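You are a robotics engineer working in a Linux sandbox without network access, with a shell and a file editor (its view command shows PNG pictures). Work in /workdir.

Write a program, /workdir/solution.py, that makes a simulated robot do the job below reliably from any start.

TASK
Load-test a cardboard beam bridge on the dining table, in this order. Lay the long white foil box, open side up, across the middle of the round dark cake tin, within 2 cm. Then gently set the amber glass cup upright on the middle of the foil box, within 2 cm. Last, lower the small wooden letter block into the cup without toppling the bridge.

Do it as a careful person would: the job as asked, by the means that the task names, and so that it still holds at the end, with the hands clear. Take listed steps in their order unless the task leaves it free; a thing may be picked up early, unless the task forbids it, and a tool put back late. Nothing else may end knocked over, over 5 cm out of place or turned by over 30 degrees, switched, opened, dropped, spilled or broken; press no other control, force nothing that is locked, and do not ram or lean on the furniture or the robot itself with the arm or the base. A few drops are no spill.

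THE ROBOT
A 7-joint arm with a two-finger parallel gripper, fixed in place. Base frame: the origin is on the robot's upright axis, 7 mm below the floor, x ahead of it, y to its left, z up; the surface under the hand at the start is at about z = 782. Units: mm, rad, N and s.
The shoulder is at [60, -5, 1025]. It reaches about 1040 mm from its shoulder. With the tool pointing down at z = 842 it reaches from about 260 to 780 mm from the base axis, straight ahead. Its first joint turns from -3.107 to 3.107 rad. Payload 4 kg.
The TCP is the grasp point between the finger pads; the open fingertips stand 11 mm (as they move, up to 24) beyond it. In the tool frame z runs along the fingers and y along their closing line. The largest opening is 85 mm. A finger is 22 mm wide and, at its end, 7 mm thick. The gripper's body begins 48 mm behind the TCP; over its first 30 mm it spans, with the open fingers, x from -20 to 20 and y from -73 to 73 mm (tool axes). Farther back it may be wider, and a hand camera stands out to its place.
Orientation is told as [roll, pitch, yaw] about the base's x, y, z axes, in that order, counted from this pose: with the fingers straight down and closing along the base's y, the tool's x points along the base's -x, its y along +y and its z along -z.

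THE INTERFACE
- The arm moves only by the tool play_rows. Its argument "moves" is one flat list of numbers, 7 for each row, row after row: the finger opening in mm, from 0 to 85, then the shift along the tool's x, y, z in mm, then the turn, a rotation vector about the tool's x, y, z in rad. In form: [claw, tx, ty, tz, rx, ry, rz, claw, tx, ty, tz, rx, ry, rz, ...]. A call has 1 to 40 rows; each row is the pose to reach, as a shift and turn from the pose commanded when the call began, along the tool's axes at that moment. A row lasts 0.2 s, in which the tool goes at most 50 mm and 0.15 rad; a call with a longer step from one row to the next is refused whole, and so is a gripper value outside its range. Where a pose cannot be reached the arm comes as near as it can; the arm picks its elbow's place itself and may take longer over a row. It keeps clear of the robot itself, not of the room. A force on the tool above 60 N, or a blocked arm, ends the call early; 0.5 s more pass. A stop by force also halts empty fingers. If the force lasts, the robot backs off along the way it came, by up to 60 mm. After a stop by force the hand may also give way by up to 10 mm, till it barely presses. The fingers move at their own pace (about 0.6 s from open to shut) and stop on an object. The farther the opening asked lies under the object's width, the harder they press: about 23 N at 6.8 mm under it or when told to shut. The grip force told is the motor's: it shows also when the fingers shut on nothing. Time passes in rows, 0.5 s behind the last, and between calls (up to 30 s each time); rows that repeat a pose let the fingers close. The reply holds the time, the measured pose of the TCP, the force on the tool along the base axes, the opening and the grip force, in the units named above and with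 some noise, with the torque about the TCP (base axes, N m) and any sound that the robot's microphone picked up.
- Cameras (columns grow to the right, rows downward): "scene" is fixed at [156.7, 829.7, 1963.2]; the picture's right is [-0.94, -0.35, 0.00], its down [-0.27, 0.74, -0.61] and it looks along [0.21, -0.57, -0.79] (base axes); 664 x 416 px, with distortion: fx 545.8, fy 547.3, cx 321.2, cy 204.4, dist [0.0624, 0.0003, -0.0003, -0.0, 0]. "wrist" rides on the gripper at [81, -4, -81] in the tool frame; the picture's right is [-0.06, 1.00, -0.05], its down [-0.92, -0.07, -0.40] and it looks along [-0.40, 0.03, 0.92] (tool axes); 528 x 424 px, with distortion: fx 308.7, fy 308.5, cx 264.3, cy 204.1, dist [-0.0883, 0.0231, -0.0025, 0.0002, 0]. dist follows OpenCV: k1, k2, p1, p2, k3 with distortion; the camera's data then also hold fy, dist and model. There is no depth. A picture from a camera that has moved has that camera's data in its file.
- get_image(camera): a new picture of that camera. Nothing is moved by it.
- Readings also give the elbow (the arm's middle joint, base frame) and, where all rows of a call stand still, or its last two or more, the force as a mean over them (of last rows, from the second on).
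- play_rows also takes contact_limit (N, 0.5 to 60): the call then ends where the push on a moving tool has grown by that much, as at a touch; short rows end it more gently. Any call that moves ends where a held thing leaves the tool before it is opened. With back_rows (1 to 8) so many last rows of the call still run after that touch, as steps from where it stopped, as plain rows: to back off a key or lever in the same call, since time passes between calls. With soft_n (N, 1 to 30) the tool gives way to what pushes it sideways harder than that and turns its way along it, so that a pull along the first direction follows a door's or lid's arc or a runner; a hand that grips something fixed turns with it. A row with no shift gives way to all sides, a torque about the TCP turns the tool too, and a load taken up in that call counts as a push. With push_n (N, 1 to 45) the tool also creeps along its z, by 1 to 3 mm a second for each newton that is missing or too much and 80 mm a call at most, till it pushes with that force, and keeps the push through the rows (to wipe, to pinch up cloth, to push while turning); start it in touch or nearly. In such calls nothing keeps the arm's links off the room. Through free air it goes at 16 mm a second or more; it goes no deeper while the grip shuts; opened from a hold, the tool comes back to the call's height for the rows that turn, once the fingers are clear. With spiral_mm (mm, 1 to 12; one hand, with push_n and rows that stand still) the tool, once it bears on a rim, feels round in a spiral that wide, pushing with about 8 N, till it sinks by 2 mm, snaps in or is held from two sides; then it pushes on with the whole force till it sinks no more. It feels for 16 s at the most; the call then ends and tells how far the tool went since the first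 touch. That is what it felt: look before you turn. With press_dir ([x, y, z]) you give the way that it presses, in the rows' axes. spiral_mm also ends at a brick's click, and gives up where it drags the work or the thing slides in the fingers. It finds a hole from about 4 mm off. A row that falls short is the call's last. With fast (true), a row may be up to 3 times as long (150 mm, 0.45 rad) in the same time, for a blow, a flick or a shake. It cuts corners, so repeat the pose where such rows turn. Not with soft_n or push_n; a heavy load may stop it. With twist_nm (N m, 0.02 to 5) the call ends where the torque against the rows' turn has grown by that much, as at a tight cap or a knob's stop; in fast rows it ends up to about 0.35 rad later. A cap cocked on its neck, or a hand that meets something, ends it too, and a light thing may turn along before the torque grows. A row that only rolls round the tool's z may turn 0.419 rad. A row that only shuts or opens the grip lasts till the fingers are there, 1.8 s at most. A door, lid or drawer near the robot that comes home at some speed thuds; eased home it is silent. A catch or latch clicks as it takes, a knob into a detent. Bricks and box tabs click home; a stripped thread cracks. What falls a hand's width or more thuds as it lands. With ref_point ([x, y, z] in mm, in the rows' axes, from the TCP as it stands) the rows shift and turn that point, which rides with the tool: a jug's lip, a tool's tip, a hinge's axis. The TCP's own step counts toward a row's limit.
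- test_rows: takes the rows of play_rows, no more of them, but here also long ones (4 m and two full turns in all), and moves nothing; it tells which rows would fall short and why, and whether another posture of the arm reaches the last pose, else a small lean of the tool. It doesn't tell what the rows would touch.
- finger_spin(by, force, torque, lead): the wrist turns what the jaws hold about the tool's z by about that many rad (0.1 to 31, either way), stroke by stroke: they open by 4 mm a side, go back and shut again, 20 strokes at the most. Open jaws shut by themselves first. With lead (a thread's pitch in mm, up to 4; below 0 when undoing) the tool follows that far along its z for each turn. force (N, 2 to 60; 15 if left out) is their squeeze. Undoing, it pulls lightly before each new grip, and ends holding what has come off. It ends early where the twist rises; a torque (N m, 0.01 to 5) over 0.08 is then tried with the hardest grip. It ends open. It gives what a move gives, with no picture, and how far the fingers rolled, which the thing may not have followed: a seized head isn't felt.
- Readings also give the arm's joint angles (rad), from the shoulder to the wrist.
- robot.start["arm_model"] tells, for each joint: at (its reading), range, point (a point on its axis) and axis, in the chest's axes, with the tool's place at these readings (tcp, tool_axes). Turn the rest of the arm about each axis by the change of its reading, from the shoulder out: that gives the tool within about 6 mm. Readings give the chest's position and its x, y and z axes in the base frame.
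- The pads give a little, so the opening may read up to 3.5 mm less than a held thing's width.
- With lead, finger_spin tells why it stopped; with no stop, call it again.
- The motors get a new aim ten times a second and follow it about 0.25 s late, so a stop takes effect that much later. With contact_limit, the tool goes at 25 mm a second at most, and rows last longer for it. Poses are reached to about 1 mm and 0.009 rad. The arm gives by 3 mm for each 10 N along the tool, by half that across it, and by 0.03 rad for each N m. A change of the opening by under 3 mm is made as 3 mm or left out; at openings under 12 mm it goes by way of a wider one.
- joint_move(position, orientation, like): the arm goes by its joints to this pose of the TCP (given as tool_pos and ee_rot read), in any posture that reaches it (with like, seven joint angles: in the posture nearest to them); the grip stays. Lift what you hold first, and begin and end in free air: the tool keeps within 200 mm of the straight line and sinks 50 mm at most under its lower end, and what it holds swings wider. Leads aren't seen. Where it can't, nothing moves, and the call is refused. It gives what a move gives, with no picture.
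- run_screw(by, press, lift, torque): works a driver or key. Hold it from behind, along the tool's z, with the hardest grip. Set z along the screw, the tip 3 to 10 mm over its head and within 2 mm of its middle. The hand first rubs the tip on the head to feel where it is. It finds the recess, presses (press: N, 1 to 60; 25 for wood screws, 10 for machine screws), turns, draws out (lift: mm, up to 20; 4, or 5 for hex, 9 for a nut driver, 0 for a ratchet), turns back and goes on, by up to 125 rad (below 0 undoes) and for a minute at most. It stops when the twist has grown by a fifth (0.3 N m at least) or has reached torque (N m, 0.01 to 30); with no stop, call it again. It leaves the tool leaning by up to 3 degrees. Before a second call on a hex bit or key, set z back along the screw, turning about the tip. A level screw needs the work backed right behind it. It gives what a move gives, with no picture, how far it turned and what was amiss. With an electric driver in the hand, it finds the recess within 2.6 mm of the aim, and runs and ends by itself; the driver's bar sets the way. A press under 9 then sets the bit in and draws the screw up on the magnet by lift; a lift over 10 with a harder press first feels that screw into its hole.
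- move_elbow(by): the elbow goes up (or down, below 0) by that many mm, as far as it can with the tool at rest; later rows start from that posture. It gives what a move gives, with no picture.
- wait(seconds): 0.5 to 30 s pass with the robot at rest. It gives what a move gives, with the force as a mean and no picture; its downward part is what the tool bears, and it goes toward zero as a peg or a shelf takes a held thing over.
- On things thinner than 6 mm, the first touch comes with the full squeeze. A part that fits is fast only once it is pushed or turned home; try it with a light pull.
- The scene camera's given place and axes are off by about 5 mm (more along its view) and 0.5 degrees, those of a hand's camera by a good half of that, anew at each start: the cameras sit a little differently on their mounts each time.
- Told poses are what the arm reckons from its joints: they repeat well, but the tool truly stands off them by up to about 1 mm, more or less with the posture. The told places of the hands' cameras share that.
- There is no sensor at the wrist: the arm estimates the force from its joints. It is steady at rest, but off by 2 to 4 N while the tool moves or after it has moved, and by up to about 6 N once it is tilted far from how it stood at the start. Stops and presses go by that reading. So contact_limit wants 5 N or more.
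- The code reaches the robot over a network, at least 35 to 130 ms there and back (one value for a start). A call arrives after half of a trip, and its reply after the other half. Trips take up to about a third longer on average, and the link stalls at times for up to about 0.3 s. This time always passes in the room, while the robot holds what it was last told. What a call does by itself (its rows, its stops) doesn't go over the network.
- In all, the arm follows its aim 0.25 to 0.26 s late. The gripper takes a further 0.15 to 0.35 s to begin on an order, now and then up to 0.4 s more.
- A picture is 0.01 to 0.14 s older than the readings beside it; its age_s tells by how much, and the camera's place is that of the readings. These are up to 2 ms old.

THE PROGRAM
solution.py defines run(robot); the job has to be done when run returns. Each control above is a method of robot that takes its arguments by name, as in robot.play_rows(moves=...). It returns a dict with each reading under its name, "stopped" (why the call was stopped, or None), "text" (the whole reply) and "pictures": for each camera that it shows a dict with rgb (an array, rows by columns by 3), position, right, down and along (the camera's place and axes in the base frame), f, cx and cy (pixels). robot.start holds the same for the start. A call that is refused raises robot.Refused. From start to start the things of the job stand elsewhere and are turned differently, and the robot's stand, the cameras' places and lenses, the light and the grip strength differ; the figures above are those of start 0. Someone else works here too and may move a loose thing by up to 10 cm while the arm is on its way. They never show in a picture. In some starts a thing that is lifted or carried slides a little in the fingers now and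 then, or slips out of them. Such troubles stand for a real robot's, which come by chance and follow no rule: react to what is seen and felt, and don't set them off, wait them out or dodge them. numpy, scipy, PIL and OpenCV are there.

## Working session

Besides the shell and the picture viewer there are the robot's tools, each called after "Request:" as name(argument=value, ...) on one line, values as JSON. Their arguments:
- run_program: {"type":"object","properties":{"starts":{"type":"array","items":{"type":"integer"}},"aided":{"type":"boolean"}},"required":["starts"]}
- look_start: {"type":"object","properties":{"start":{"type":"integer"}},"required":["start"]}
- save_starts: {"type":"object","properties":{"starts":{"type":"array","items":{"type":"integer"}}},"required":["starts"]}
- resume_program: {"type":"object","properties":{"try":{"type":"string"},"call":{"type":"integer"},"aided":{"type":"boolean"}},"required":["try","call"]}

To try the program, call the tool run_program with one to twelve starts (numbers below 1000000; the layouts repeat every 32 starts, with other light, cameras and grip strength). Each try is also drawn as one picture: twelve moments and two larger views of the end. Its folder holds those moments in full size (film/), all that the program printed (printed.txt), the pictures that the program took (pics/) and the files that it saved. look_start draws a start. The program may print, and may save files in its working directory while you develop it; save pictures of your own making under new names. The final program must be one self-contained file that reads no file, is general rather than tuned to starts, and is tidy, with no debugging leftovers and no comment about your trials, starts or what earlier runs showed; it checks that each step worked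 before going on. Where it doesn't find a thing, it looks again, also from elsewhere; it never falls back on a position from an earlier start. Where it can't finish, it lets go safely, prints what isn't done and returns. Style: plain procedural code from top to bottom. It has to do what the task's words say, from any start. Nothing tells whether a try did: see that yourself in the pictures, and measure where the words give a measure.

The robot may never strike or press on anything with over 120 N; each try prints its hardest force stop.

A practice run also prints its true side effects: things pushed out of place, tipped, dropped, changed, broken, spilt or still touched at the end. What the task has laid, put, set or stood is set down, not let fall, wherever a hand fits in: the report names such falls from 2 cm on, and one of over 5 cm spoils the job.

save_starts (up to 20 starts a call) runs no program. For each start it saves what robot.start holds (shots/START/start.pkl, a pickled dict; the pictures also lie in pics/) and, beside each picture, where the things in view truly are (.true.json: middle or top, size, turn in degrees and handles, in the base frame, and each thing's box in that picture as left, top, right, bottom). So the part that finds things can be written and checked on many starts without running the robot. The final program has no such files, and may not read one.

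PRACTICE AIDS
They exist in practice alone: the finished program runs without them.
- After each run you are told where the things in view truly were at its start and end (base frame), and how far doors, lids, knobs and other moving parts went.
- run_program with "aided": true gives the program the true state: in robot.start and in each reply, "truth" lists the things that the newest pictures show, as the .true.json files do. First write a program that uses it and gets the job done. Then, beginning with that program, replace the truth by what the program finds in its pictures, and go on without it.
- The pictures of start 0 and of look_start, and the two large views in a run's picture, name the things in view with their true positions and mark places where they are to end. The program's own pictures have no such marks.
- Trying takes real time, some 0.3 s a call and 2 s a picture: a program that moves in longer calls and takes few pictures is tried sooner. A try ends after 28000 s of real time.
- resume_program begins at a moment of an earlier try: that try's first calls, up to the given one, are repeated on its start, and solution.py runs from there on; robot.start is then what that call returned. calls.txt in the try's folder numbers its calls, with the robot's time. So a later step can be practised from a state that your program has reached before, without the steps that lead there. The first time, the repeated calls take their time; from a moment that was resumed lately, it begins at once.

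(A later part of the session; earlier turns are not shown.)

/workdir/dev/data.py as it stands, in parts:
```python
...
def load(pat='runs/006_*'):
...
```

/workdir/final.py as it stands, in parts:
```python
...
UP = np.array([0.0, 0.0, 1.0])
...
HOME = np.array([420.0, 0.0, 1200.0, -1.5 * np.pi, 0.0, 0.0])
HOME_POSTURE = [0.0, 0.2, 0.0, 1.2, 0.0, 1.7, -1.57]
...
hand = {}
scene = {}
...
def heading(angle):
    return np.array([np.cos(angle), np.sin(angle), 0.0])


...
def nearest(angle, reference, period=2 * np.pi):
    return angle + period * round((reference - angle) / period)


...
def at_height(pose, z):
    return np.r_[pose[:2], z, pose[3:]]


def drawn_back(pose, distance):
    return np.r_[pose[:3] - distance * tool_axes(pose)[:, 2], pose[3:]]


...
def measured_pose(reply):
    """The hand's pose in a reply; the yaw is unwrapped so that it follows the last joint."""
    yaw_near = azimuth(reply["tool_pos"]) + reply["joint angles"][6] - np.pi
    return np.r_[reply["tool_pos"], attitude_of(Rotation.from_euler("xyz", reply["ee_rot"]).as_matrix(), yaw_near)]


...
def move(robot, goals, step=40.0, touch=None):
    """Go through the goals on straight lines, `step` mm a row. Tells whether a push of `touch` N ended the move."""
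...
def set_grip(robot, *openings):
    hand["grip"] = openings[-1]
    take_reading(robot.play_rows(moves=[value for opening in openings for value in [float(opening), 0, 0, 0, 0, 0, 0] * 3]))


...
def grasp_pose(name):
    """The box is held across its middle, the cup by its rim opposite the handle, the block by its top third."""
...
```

```bash
cd /workdir && grep -n "^#\|PICK\|Setback\|LOWER" runs/010_start53/printed.txt | sed -n 14,52p | cut -c1-260
```

```text
34:#13 play 31.4 [471.4, 69.5, 881.2] [0.004, -0.005, 1.447] F [-0.6, -0.8, 0.4] g 85.3 0.1 j7 -1.819 
35:#14 picture box:[471.0, 69.0, 795.0] -97.0 0 tin:[511.0, 423.0, 803.0] -175.0 0 cup:[622.0, -18.0, 812.0] -103.0 0 block:[598.0, 180.0, 788.0] -52.0 0
38:#15 play 35.5 [470.7, 68.1, 800.7] [-0.003, 0.0, 1.438] F [-0.8, 0.7, 0.9] g 85.3 0.0 j7 -1.833 
39:#16 picture box:[471.0, 69.0, 795.0] -97.0 0 tin:[511.0, 423.0, 803.0] -175.0 0 cup:[622.0, -18.0, 812.0] -103.0 0 block:[598.0, 180.0, 788.0] -52.0 0
41:#17 play 38.0 [470.6, 68.1, 800.8] [-0.003, 0.0, 1.438] F [-1.1, 0.7, 1.1] g 48.4 0.7 j7 -1.833 
42:#18 play 39.8 [470.6, 68.2, 800.8] [-0.003, 0.0, 1.438] F [-1.1, 0.3, 1.5] g 48.0 3.6 j7 -1.831 
43:#19 play 42.9 [471.1, 67.6, 801.2] [-0.002, 0.0, 1.44] F [-1.1, -1.0, 2.0] g 46.3 55.0 j7 -1.829 stopped in row 6: the held thing left th
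44:#20 play 49.7 [510.9, 424.1, 899.3] [0.002, -0.004, -2.384] F [-1.3, -2.2, 1.2] g 47.2 0.3 j7 -0.227 
45:Setback: the box is not between the fingers.
46:#21 play 51.3 [510.4, 424.4, 959.2] [0.0, -0.002, -2.386] F [-0.6, -1.2, -0.7] g 47.2 0.0 j7 -0.209 
47:#22 play 53.1 [510.9, 423.9, 1169.3] [-0.004, 0.187, -2.388] F [0.4, -2.0, -0.9] g 47.2 0.0 j7 -0.106 
48:#23 play 54.6 [525.9, 387.2, 1169.4] [0.002, 0.178, -2.389] F [-0.3, -0.4, -0.4] g 85.3 0.0 j7 -0.065 
49:#24 picture box:[501.0, 417.0, 864.0] 35.0 0 tin:[511.0, 432.0, 803.0] -174.0 0 cup:[622.0, -18.0, 812.0] -103.0 0 block:[598.0, 180.0, 788.0] -52.0 0
54:#25 play 56.0 [518.1, 385.6, 1155.9] [-0.015, 0.122, -2.531] F [-0.9, 0.1, 0.2] g 85.3 0.1 j7 -0.204 
55:#26 picture box:[501.0, 417.0, 864.0] 35.0 0 tin:[511.0, 432.0, 803.0] -174.0 0 cup:[622.0, -18.0, 812.0] -103.0 0 block:[598.0, 180.0, 788.0] -52.0 0
59:    PICK box
60:#27 play 58.2 [500.0, 419.2, 953.3] [0.0, 0.004, -2.529] F [-1.5, -0.6, 1.4] g 85.3 0.2 j7 -0.361 
61:#28 picture box:[501.0, 417.0, 864.0] 35.0 0 tin:[511.0, 432.0, 803.0] -174.0 0 cup:[622.0, -18.0, 812.0] -103.0 0 block:[598.0, 180.0, 788.0] -52.0 0
64:#29 play 62.3 [500.5, 417.6, 871.8] [-0.002, 0.004, -2.53] F [-1.1, -0.6, 0.6] g 85.3 0.1 j7 -0.41 
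65:#30 picture box:[501.0, 417.0, 864.0] 35.0 0 tin:[511.0, 432.0, 803.0] -174.0 0 cup:[622.0, -18.0, 812.0] -103.0 0 block:[598.0, 180.0, 788.0] -52.0 0
67:Setback: the box has moved.
68:#31 play 64.0 [500.6, 417.9, 932.6] [0.0, -0.006, -2.529] F [-0.9, -0.7, 0.4] g 85.3 0.1 j7 -0.374 
69:#32 play 65.7 [500.0, 416.3, 1168.5] [-0.028, 0.159, -2.534] F [-0.8, -1.0, -0.3] g 85.3 0.1 j7 -0.258 
70:#33 play 66.9 [527.1, 397.4, 1166.9] [-0.002, 0.176, -2.376] F [0.1, -0.9, -0.4] g 85.3 0.0 j7 -0.051 
71:#34 picture box:[501.0, 417.0, 864.0] 35.0 0 tin:[511.0, 432.0, 803.0] -174.0 0 cup:[622.0, -18.0, 812.0] -103.0 0 block:[598.0, 180.0, 788.0] -52.0 0
76:#35 play 68.3 [517.6, 385.5, 1156.4] [-0.016, 0.122, -2.531] F [-2.2, -0.9, -0.2] g 85.3 0.1 j7 -0.206 
77:#36 picture box:[501.0, 417.0, 864.0] 35.0 0 tin:[511.0, 432.0, 803.0] -174.0 0 cup:[622.0, -18.0, 812.0] -103.0 0 block:[598.0, 180.0, 788.0] -52.0 0
81:    PICK box
82:#37 play 70.5 [500.0, 417.7, 952.0] [-0.002, -0.003, -2.529] F [0.2, -1.4, 0.3] g 85.3 0.0 j7 -0.354 
83:#38 picture box:[501.0, 417.0, 864.0] 35.0 0 tin:[511.0, 432.0, 803.0] -174.0 0 cup:[622.0, -18.0, 812.0] -103.0 0 block:[598.0, 180.0, 788.0] -52.0 0
86:#39 play 74.4 [500.6, 417.0, 872.5] [0.005, -0.002, -2.529] F [-0.6, -1.1, 1.4] g 85.3 0.1 j7 -0.4 
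87:#40 picture box:[501.0, 417.0, 864.0] 35.0 0 tin:[511.0, 432.0, 803.0] -174.0 0 cup:[622.0, -18.0, 812.0] -103.0 0 block:[598.0, 180.0, 788.0] -52.0 0
89:#41 play 76.7 [500.6, 417.1, 872.8] [0.005, -0.002, -2.529] F [-0.4, -0.7, -0.1] g 48.0 0.1 j7 -0.4 
90:#42 play 78.5 [500.8, 416.8, 872.9] [0.007, -0.002, -2.529] F [-0.5, -1.2, -0.9] g 47.2 1.6 j7 -0.4 
91:#43 play 80.2 [500.6, 417.1, 873.0] [0.007, -0.002, -2.529] F [-0.3, -0.2, -0.8] g 47.2 4.5 j7 -0.4 
92:#44 play 83.2 [500.2, 417.2, 873.5] [0.005, 0.0, -2.527] F [-0.3, -0.1, -0.7] g 47.2 1.9 j7 -0.4 stopped in row 6: the held thing left th
93:#45 play 85.4 [500.2, 417.1, 873.5] [0.005, -0.002, -2.527] F [-0.3, -0.1, -0.1] g 46.3 14.5 j7 -0.4 
94:#46 play 86.9 [509.1, 433.3, 897.6] [0.005, -0.002, -2.374] F [-1.7, -1.3, -2.0] g 46.3 14.1 j7 -0.236 
95:#47 picture box:[510.0, 433.0, 889.0] 44.0 0 tin:[510.0, 432.0, 803.0] -174.0 0 cup:[622.0, -18.0, 812.0] -103.0 0 block:[598.0, 180.0, 788.0] -52.0 0
```

```bash
cd /workdir && python - <<'E'
import pickle
for s,i in [(53,19),(53,18),(34,20),(33,20),(29,24)]:
    L=pickle.load(open(f'runs/010_start{s}/log.pkl','rb'))
    print(s,i,L[i][2]['text'][:900]); print()
E
ls runs/010_start53 runs/010_start53/pics runs/010_start53/film
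```

```text
53 19 time_s: 42.9
tool_pos: [471.1, 67.6, 801.2]
ee_rot: [-0.002, 0.0, 1.44]
ft_force: [-1.1, -1.0, 2.0]
mean force: [-1.41, -0.52, 1.53]
moment: [0.07, -0.15, 0.04]
finger_gap: 46.3
gripper_force: 55.0
joint angles: [0.187, 0.606, 0.037, 1.941, -0.037, 0.593, -1.829]
elbow: [295.9, 39.0, 1370.9]
joints allow a turn about the tool's z of: [2.269, -5.934]
chest position: [0.0, -0.1, 1024.8]
chest axes: [[1.0, 0.0, 0.0], [0.0, 1.0, 0.0], [0.0, 0.0, 1.0]]
stopped in row 6: the held thing left the tool; the commanded pose is now the measured one

53 18 time_s: 39.8
tool_pos: [470.6, 68.2, 800.8]
ee_rot: [-0.003, 0.0, 1.438]
ft_force: [-1.1, 0.3, 1.5]
mean force: [-1.03, 0.57, 1.14]
moment: [-0.04, -0.09, 0.06]
finger_gap: 48.0
gripper_force: 3.6
joint angles: [0.188, 0.606, 0.037, 1.944, -0.035, 0.59, -1.831]
elbow: [295.8, 40.1, 1371.1]
joints allow a turn about the tool's z of: [2.269, -5.934]
chest position: [0.0, -0.1, 1024.8]
chest axes: [[1.0, 0.0, 0.0], [0.0, 1.0, 0.0], [0.0, 0.0, 1.0]]

34 20 time_s: 51.0
tool_pos: [492.6, 62.0, 803.7]
ee_rot: [-0.002, 0.0, 1.522]
ft_force: [0.2, -0.2, 0.2]
mean force: [0.21, -1.01, 0.45]
moment: [0.02, 0.11, 0.1]
finger_gap: 54.7
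gripper_force: 1.9
joint angles: [0.169, 0.63, 0.044, 1.869, -0.044, 0.642, -1.719]
elbow: [304.9, 36.9, 1365.0]
joints allow a turn about the tool's z of: [2.269, -5.934]
chest position: [0.2, -0.1, 1024.8]
chest axes: [[1.0, 0.0, 0.0], [0.0, 1.0, 0.0], [0.0, 0.0, 1.0]]
heard: crack
stopped in row 6: the held thing left the tool; the commanded pose is now the measured one

33 20 time_s: 43.6
tool_pos: [525.1, -11.4, 815.0]
ee_rot: [-0.005, 0.004, 1.445]
ft_force: [0.5, 0.1, 2.2]
mean force: [-0.04, -0.62, -0.12]
moment: [-0.37, 0.11, -0.01]
finger_gap: 43.9
gripper_force: 39.0
joint angles: [0.03, 0.649, 0.08, 1.768, -0.066, 0.723, -1.613]
elbow: [314.9, 2.0, 1359.9]
joints allow a turn about the tool's z of: [2.269, -5.76]
chest position: [-0.0, 0.0, 1024.8]
chest axes: [[1.0, 0.0, 0.0], [0.0, 1.0, 0.0], [0.0, 0.0, 1.0]]

29 24 time_s: 51.4
tool_pos: [505.8, -101.7, 811.0]
ee_rot: [0.0, 0.007, 1.271]
ft_force: [0.0, 0.1, 1.5]
mean force: [-0.31, 0.16, 1.53]
moment: [-0.13, 0.05, 0.07]
finger_gap: 46.1
gripper_force: 4.2
joint angles: [-0.152, 0.648, 0.105, 1.792, -0.086, 0.707, -1.569]
elbow: [311.0, -43.9, 1359.9]
joints allow a turn about the tool's z of: [2.443, -5.76]
chest position: [-0.0, 0.1, 1024.8]
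chest axes: [[1.0, 0.0, 0.0], [0.0, 1.0, 0.0], [0.0, 0.0, 1.0]]
stopped in row 6: the held thing left the tool; the commanded pose is now the measured one

runs/010_start53:
calls.txt
film
film.png
log.pkl
pics
printed.txt
solution.py

runs/010_start53/film:
00_0s.png
01_13s.png
02_36s.png
03_50s.png
04_62s.png
05_74s.png
06_93s.png
07_108s.png
08_122s.png
09_136s.png
10_163s.png
11_173s.png

runs/010_start53/pics:
000_scene.json
000_scene.png
000_wrist.json
000_wrist.png
005_wrist.json
005_wrist.png
007_wrist.json
007_wrist.png
010_wrist.json
010_wrist.png
013_wrist.json
013_wrist.png
016_wrist.json
016_wrist.png
018_wrist.json
018_wrist.png
021_wrist.json
021_wrist.png
031_wrist.json
031_wrist.png
034_wrist.json
034_wrist.png
036_wrist.json
036_wrist.png
039_wrist.json
039_wrist.png
043_wrist.json
043_wrist.png
046_wrist.json
046_wrist.png
048_wrist.json
048_wrist.png
051_wrist.json
051_wrist.png
060_wrist.json
060_wrist.png
069_wrist.json
069_wrist.png
072_wrist.json
072_wrist.png
074_wrist.json
074_wrist.png
076_wrist.json
076_wrist.png
081_wrist.json
081_wrist.png
090_wrist.json
090_wrist.png
092_wrist.json
092_wrist.png
094_wrist.json
094_wrist.png
097_wrist.json
097_wrist.png
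101_wrist.json
101_wrist.png
110_wrist.json
110_wrist.png
```

```bash
cd /workdir && python - <<'E'
import glob,pickle
for d in sorted(glob.glob('runs/00[78]_*')+glob.glob('runs/010_*')):
    L=pickle.load(open(d+'/log.pkl','rb'))
    out=[];t=0
    for i,(n,k,r) in enumerate(L):
        if n=='play_rows' and not any(k['moves'][-6:]) and r['gripper_force']>1:
            a=k['moves'][-7]
            if '010' in d and a>40: pass
            else: out.append((a,r['finger_gap'],r['gripper_force'],round(r['time_s']-t,1)))
        t=r.get('time_s',t)
    print(d[5:],out)
E
sed -n 1,60p runs/009_start14/printed.txt | cut -c1-200; cat runs/009_start14/solution.py | tail -30
```

```text
007_start12 [(42, 47.3, 24.6, 2.0), (0, 4.8, 23.9, 2.2), (27, 34.7, 25.2, 2.4)]
007_start13 [(42, 45.5, 22.2, 2.3), (0, 6.5, 48.9, 1.9), (27, 34.7, 49.0, 1.9)]
007_start14 [(42, 44.5, 32.8, 1.9), (0, 6.1, 85.9, 2.0), (0, 3.5, 83.4, 2.1), (0, 3.5, 82.6, 2.0), (0, 3.5, 82.8, 2.1), (0, 3.5, 83.1, 2.0), (0, 3.5, 83.0, 2.1), (0, 3.5, 83.1, 2.1), (0, 3.5, 82.9, 2.1), (0, 3.5, 82.8, 2.4), (0, 3.5, 82.9, 2.1), (0, 3.5, 82.8, 2.0)]
007_start27 [(42, 44.8, 30.8, 3.1)]
008_start14 [(42, 43.5, 19.8, 2.6), (0, 6.1, 85.2, 2.0), (27, 34.9, 85.1, 2.4)]
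008_start15 [(42, 46.7, 27.1, 2.3), (0, 5.2, 55.1, 2.1), (27, 34.8, 40.1, 1.9)]
008_start16 [(42, 44.4, 17.0, 2.2), (42, 44.1, 20.1, 2.2), (0, 4.9, 70.2, 2.2), (27, 34.6, 70.7, 1.8), (0, 5.9, 72.3, 2.0)]
008_start17 [(42, 46.8, 18.8, 2.4), (0, 6.3, 35.7, 1.8), (27, 34.9, 28.6, 2.5)]
008_start18 [(42, 45.2, 30.0, 2.7), (0, 6.0, 62.9, 2.0), (27, 34.8, 62.7, 2.3)]
008_start19 [(42, 47.3, 18.6, 2.2), (0, 5.9, 29.3, 2.0), (27, 35.2, 29.4, 2.3)]
008_start20 [(42, 45.3, 24.9, 3.1), (0, 5.7, 74.2, 2.0), (27, 35.1, 59.1, 2.0)]
008_start21 [(42, 44.4, 29.6, 2.5), (0, 6.5, 88.9, 2.1)]
008_start22 [(42, 45.1, 40.5, 2.2), (0, 5.2, 89.8, 2.1)]
008_start23 [(42, 45.3, 27.1, 2.2), (42, 45.0, 31.5, 2.2), (0, 5.9, 90.1, 2.0), (27, 34.7, 89.0, 2.1)]
008_start24 [(42, 47.3, 25.1, 2.2), (0, 5.6, 25.9, 2.0), (27, 34.9, 26.0, 2.4)]
008_start27 [(42, 44.4, 30.6, 2.9), (0, 5.6, 92.5, 2.2), (27, 34.8, 91.9, 2.1)]
010_start25 [(0.0, 3.6, 64.0, 2.0), (28.0, 34.8, 40.5, 2.3)]
010_start28 [(0.0, 4.8, 35.5, 1.7), (28.0, 34.7, 29.4, 1.9)]
010_start29 []
010_start31 [(0.0, 6.4, 56.4, 2.0), (28.0, 35.1, 33.4, 1.8)]
010_start32 []
010_start33 [(0.0, 5.3, 74.6, 1.8), (28.0, 34.8, 46.1, 2.4)]
010_start34 []
010_start35 [(0.0, 5.7, 28.5, 1.9), (28.0, 34.8, 23.4, 2.2)]
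010_start46 [(0.0, 6.1, 32.8, 1.8), (28.0, 34.8, 29.2, 1.8), (28.0, 34.8, 29.0, 1.7)]
010_start50 [(0.0, 6.0, 75.7, 1.9), (28.0, 34.9, 53.0, 1.9)]
010_start53 [(0.0, 6.0, 58.9, 1.9), (28.0, 34.9, 57.9, 1.8)]
010_start54 [(0.0, 5.6, 18.7, 1.7), (28.0, 35.2, 19.0, 2.3)]
(56, 56) 44.8 56.3 0.0
(53, 53) 46.3 53.1 0.1
(53.2, 53.2, 50, 50) 47.6 50.6 0.3
(52.2, 52.2, 49, 49) 49.2 49.6 0.1
(51.2, 51.2, 48, 48) 50.8 48.0 1.1
(50.7, 50.7, 47.5, 47.5) 52.6 48.0 1.1
(50.2, 50.2, 47, 47) 54.5 47.7 4.2
(49.7, 49.7, 46.5, 46.5) 55.9 47.7 7.4
(49.2, 49.2, 46, 46) 57.5 47.4 9.6
(48.7, 48.7, 45.5, 45.5) 59.2 46.7 21.8
(48.2, 48.2, 45, 45) 60.6 46.7 21.4
(50.2, 50.2, 47, 47) 62.0 48.0 1.7
(47.7, 47.7, 44.5, 44.5) 64.2 46.4 18.8
(47.2, 47.2, 44, 44) 66.1 46.4 24.2
(50.2, 50.2, 47, 47) 68.4 47.4 1.2
(46.2, 46.2, 43, 43) 70.5 44.8 23.8
(50.2, 50.2, 47, 47) 72.7 47.4 0.0
(45.2, 45.2, 42, 42) 74.3 44.5 32.6
(50.2, 50.2, 47, 47) 76.1 46.7 0.0
(44.2, 44.2, 41, 41) 77.7 43.2 34.5 heard: crack
(43.2, 43.2, 40, 40) 79.6 42.2 36.2
(42.2, 42.2, 39, 39) 81.5 41.9 38.2
(50.2, 50.2, 47, 47) 83.2 46.7 0.2
def g(robot,*a):
    m=[]
    for x in a: m+=[x,0,0,0,0,0,0]
    r=robot.play_rows(moves=m)
    print(a,r['time_s'],r['finger_gap'],r['gripper_force'],*[l for l in r['text'].split('\n') if l.startswith('heard')])
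def run(robot):
    g(robot,56,56); g(robot,53,53)
    for a in (50,49,48,47.5,47,46.5,46,45.5,45,47,44.5,44,47,43,47,42,47,41,40,39,47):
        g(robot,a+3.2,a+3.2,a,a)
```

```bash
cd /workdir && sed -n 15,24p runs/010_start34/calls.txt | cut -c1-200; cat > solution.py <<'E'
T=[0]
def g(robot,*a):
    m=[]
    for x in a: m+=[x,0,0,0,0,0,0]
    r=robot.play_rows(moves=m)
    print(a,round(r['time_s']-T[0],1),r['finger_gap'],r['gripper_force'],r['tool_pos'],(r['stopped'] or '')[:40],*[l for l in r['text'].split('\n') if l.startswith('heard')]); T[0]=r['time_s']
def run(robot):
    g(robot,49.2,49.2,49.2); g(robot,45.9); g(robot,45.9); g(robot,45.9)
    for k in range(4):
        g(robot,49.2,49.2,49.2,45.9,45.9,45.9)
    robot.get_image(camera='wrist')
E
```

```text
15 42.2 s play_rows
16 42.3 s get_image
17 44.6 s play_rows
18 46.4 s play_rows
19 48.2 s play_rows
20 51.0 s play_rows
21 52.8 s play_rows
22 55.0 s play_rows
23 56.9 s play_rows
24 59.5 s play_rows
```

Request:
resume_program(try="runs/010_start34", call=19, aided=true)

```text
start 34: the program ran to its end; ended at 61 s after 9 calls; force stops 0; side effects: foil box broken; the hand isn't clear of foil box; picture: runs/011_start34/film.png
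truly, at the start (base frame, mm): kitchen foil box middle [492.0, 62.0, 797.0], turned -93.0 degrees; cake tin middle [535.0, 429.0, 806.0], turned 19.0 degrees; ribbed glass cup middle [637.0, -23.0, 814.0], turned -105.0 degrees; letter block middle [615.0, 164.0, 791.0], turned 161.0 degrees; gas cylinder middle [499.0, -239.0, 936.0], turned -86.0 degrees
truly, at the end (base frame, mm): kitchen foil box middle [492.0, 62.0, 797.0], turned -93.0 degrees; cake tin middle [535.0, 429.0, 806.0], turned 19.0 degrees; ribbed glass cup middle [637.0, -23.0, 814.0], turned -105.0 degrees; letter block middle [615.0, 164.0, 791.0], turned 161.0 degrees; wooden place mat middle [578.0, 86.0, 771.0], turned -87.0 degrees; gas cylinder middle [499.0, -239.0, 936.0], turned -86.0 degrees; near chair middle [520.0, 120.0, 417.0], turned 93.0 degrees; table runner middle [874.0, 138.0, 765.0], its own corners [[679.0, 558.0, 709.0], [716.0, -298.0, 723.0], [1064.0, -279.0, 714.0], [1028.0, 574.0, 717.0]], 92% lying open; patterned vase middle [909.0, 124.0, 884.0], turned -67.0 degrees
truly, parts that move: right table leaf slides from 0 (shut) to 250 (open) mm: 0 at the start, 0 to 0 on the way, 0 at the end
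(49.2, 49.2, 49.2) 49.4 50.6 0.1 [492.7, 62.1, 803.6] 
(45.9,) 2.2 53.8 2.1 [492.7, 62.1, 803.8] stopped in row 1: the held thing left th heard: crack
(45.9,) 0.8 45.4 0.2 [492.7, 62.1, 803.9] 
(45.9,) 0.8 45.4 0.2 [492.7, 62.1, 803.9] 
(49.2, 49.2, 49.2, 45.9, 45.9, 45.9) 1.8 45.4 0.1 [492.7, 62.1, 803.9] 
(49.2, 49.2, 49.2, 45.9, 45.9, 45.9) 1.8 46.4 0.1 [492.7, 62.1, 803.9] 
(49.2, 49.2, 49.2, 45.9, 45.9, 45.9) 1.8 46.4 0.4 [492.7, 62.1, 803.9] 
(49.2, 49.2, 49.2, 45.9, 45.9, 45.9) 1.9 46.4 0.0 [492.7, 62.1, 803.9]
```

```bash
cd /workdir && cat > solution.py <<'E'
T=[0]; S=[1]
def g(robot,*a,d=0):
    m=[]
    S[0]*=-1
    for i,x in enumerate(a): m+=[x,d*S[0]*(i+1)/len(a),0,0,0,0,0]
    r=robot.play_rows(moves=m)
    print(a,round(r['time_s']-T[0],1),r['finger_gap'],r['gripper_force'],r['tool_pos'],(r['stopped'] or '')[:40],*[l for l in r['text'].split('\n') if l.startswith('heard')]); T[0]=r['time_s']
def run(robot):
    g(robot,49.2,49.2,49.2)
    for k in range(8): g(robot,45.9,d=1.0)
E
```

```text
(no output)
```

Request:
resume_program(try="runs/010_start34", call=19, aided=true)

```text
start 34: the program ran to its end; ended at 57 s after 9 calls; force stops 0; side effects: foil box broken; the hand isn't clear of foil box; picture: runs/012_start34/film.png
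truly, at the start (base frame, mm): kitchen foil box middle [492.0, 62.0, 797.0], turned -93.0 degrees; cake tin middle [535.0, 429.0, 806.0], turned 19.0 degrees; ribbed glass cup middle [637.0, -23.0, 814.0], turned -105.0 degrees; letter block middle [615.0, 164.0, 791.0], turned 161.0 degrees; gas cylinder middle [499.0, -239.0, 936.0], turned -86.0 degrees
truly, at the end (base frame, mm): kitchen foil box middle [492.0, 61.0, 797.0], turned -93.0 degrees; cake tin middle [535.0, 429.0, 806.0], turned 19.0 degrees; ribbed glass cup middle [637.0, -23.0, 814.0], turned -105.0 degrees; letter block middle [615.0, 164.0, 791.0], turned 161.0 degrees; wooden place mat middle [578.0, 86.0, 771.0], turned -87.0 degrees; gas cylinder middle [499.0, -239.0, 936.0], turned -86.0 degrees; near chair middle [520.0, 120.0, 417.0], turned 93.0 degrees; table runner middle [874.0, 138.0, 765.0], its own corners [[679.0, 558.0, 709.0], [716.0, -298.0, 723.0], [1064.0, -279.0, 714.0], [1028.0, 574.0, 717.0]], 92% lying open; patterned vase middle [909.0, 124.0, 884.0], turned -67.0 degrees
(49.2, 49.2, 49.2) 49.4 50.6 0.1 [492.7, 62.1, 803.6] 
(45.9,) 1.3 46.1 25.2 [493.5, 61.5, 804.1] 
(45.9,) 0.9 52.8 3.1 [492.8, 62.0, 803.9] stopped in row 1: the held thing left th heard: crack
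(45.9,) 0.8 46.1 0.8 [492.5, 61.0, 803.9] 
(45.9,) 0.8 46.1 0.1 [492.9, 62.1, 804.1] 
(45.9,) 0.8 46.1 0.4 [492.4, 60.9, 803.8] 
(45.9,) 1.0 46.1 0.1 [492.7, 62.3, 803.9] 
(45.9,) 0.8 46.1 0.0 [492.4, 60.6, 803.8] 
(45.9,) 0.8 46.1 0.0 [492.7, 62.2, 803.9]
```

```bash
cd /workdir && cat > solution.py <<'E'
import numpy as np, cv2
T=[0]; S=[1]
def g(robot,*a,d=0):
    m=[]
    S[0]*=-1
    for i,x in enumerate(a): m+=[x,d*S[0]*(i+1)/len(a),0,0,0,0,0]
    r=robot.play_rows(moves=m)
    print(a,round(r['time_s']-T[0],1),r['finger_gap'],r['gripper_force'],r['tool_pos'],(r['stopped'] or '')[:40],*[l for l in r['text'].split('\n') if l.startswith('heard')]); T[0]=r['time_s']
def run(robot):
    g(robot,49.2,49.2,49.2)
    g(robot,45.9,d=3.0)
    P=[]
    for k in range(12):
        r=robot.get_image(camera='wrist')
        P.append(r['pictures']['wrist']['rgb'][150:,90:440])
        print([(x['centre'],x['size'],x.get('tilt')) for x in r['truth'] if 'foil' in x['name']])
    g(robot,45.9)
    cv2.imwrite('seq.png',np.vstack([np.hstack(P[i:i+4]) for i in (0,4,8)])[...,::-1])
E
```

```text
(no output)
```

Request:
resume_program(try="runs/010_start34", call=19, aided=true)

```text
start 34: the program ran to its end; ended at 53 s after 15 calls; force stops 0; side effects: foil box is still touched; picture: runs/013_start34/film.png
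truly, at the start (base frame, mm): kitchen foil box middle [492.0, 62.0, 797.0], turned -93.0 degrees; cake tin middle [535.0, 429.0, 806.0], turned 19.0 degrees; ribbed glass cup middle [637.0, -23.0, 814.0], turned -105.0 degrees; letter block middle [615.0, 164.0, 791.0], turned 161.0 degrees; gas cylinder middle [499.0, -239.0, 936.0], turned -86.0 degrees
truly, at the end (base frame, mm): kitchen foil box middle [493.0, 62.0, 797.0], turned -93.0 degrees; cake tin middle [535.0, 429.0, 806.0], turned 19.0 degrees; ribbed glass cup middle [637.0, -23.0, 814.0], turned -105.0 degrees; letter block middle [615.0, 164.0, 791.0], turned 161.0 degrees; wooden place mat middle [578.0, 86.0, 771.0], turned -87.0 degrees; gas cylinder middle [499.0, -239.0, 936.0], turned -86.0 degrees; near chair middle [520.0, 120.0, 417.0], turned 93.0 degrees; table runner middle [874.0, 138.0, 765.0], its own corners [[679.0, 558.0, 709.0], [716.0, -298.0, 723.0], [1064.0, -279.0, 714.0], [1028.0, 574.0, 717.0]], 92% lying open; patterned vase middle [909.0, 124.0, 884.0], turned -67.0 degrees
(49.2, 49.2, 49.2) 49.4 50.6 0.1 [492.7, 62.1, 803.6] 
(45.9,) 1.3 46.1 25.1 [493.3, 59.8, 803.9] 
[([493.0, 62.0, 797.0], [312.0, 48.0, 48.0], 0)]
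[([493.0, 62.0, 797.0], [312.0, 48.0, 48.0], 0)]
[([493.0, 62.0, 797.0], [312.0, 48.0, 48.0], 0)]
[([493.0, 62.0, 797.0], [312.0, 48.0, 48.0], 0)]
[([493.0, 62.0, 797.0], [312.0, 48.0, 48.0], 0)]
[([493.0, 62.0, 797.0], [312.0, 48.0, 48.0], 0)]
[([493.0, 62.0, 797.0], [312.0, 48.0, 48.0], 0)]
[([493.0, 62.0, 797.0], [312.0, 48.0, 48.0], 0)]
[([493.0, 62.0, 797.0], [312.0, 48.0, 48.0], 0)]
[([493.0, 62.0, 797.0], [312.0, 48.0, 48.0], 0)]
[([493.0, 62.0, 797.0], [312.0, 48.0, 48.0], 0)]
[([493.0, 62.0, 797.0], [312.0, 48.0, 48.0], 0)]
(45.9,) 2.2 46.7 5.6 [493.3, 59.8, 803.8] stopped in row 1: the held thing left th
```

View /workdir/runs/013_start34/seq.png

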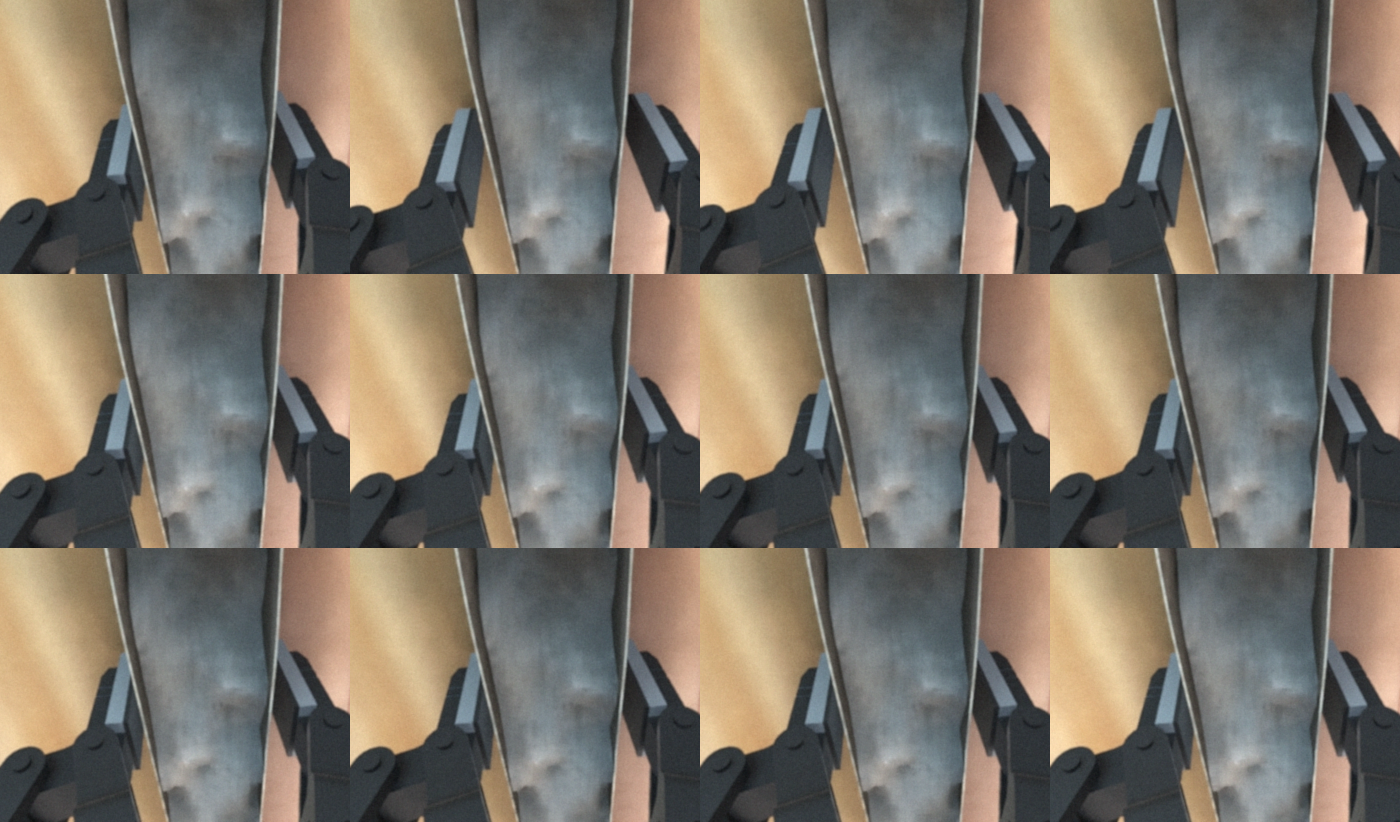

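```bash
cd /workdir && cat final.py > solution.py && cat >> solution.py <<'E'

def take_reading(reply): hand.update(reply=reply, pose=measured_pose(reply))
def run(robot):
    hand.update(holds=None, grip=85, mount_error=np.zeros(3)); take_reading(robot.start)
    start=hand['pose']
    b=[x for x in robot.start['truth'] if 'foil' in x['name']][0]
    set_grip(robot,0); out=[f"Fmax {hand['reply']['gripper_force']}"]; hand['grip']=85
    move(robot, [at_height(start, HOME[2]), np.r_[HOME[:3], start[3], 0, 0]])
    take_reading(robot.joint_move(position=HOME[:3].tolist(), orientation=[0, 0, nearest(HOME[3], 0)], like=HOME_POSTURE))
    scene['box']=np.r_[np.array(b['centre'])-24*UP+5*heading(np.radians(b['yaw'])),np.radians(b['yaw']),0,0,1]
    g=grasp_pose('box')
    move(robot,[at_height(g,1100),drawn_back(g,60)]); move(robot,[g],step=10)
    for a in np.arange(48,42,-0.4):
        set_grip(robot,a+3.3,a); r=hand['reply']; f=r['gripper_force']; s=f"{a:.1f}:{r['finger_gap']},{f}"
        if r['stopped']: s+='POP'
        if f>0.9:
            try: move(robot,[drawn_back(g,30)],step=15)
            except Setback: s+='LEFT'
            t=[x for x in robot.get_image(camera='wrist')['truth'] if 'foil' in x['name']][0]
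            s+=f"->{hand['reply']['gripper_force']} up{t['centre'][2]-b['centre'][2]:.0f} t{t['tilt']}"
            try: move(robot,[g],step=8)
            except Setback: s+='LEFT2'; move(robot,[g],step=8)
        out.append(s)
        if f>=4.5: break
    print(' | '.join(out))
E
```

```text
(no output)
```

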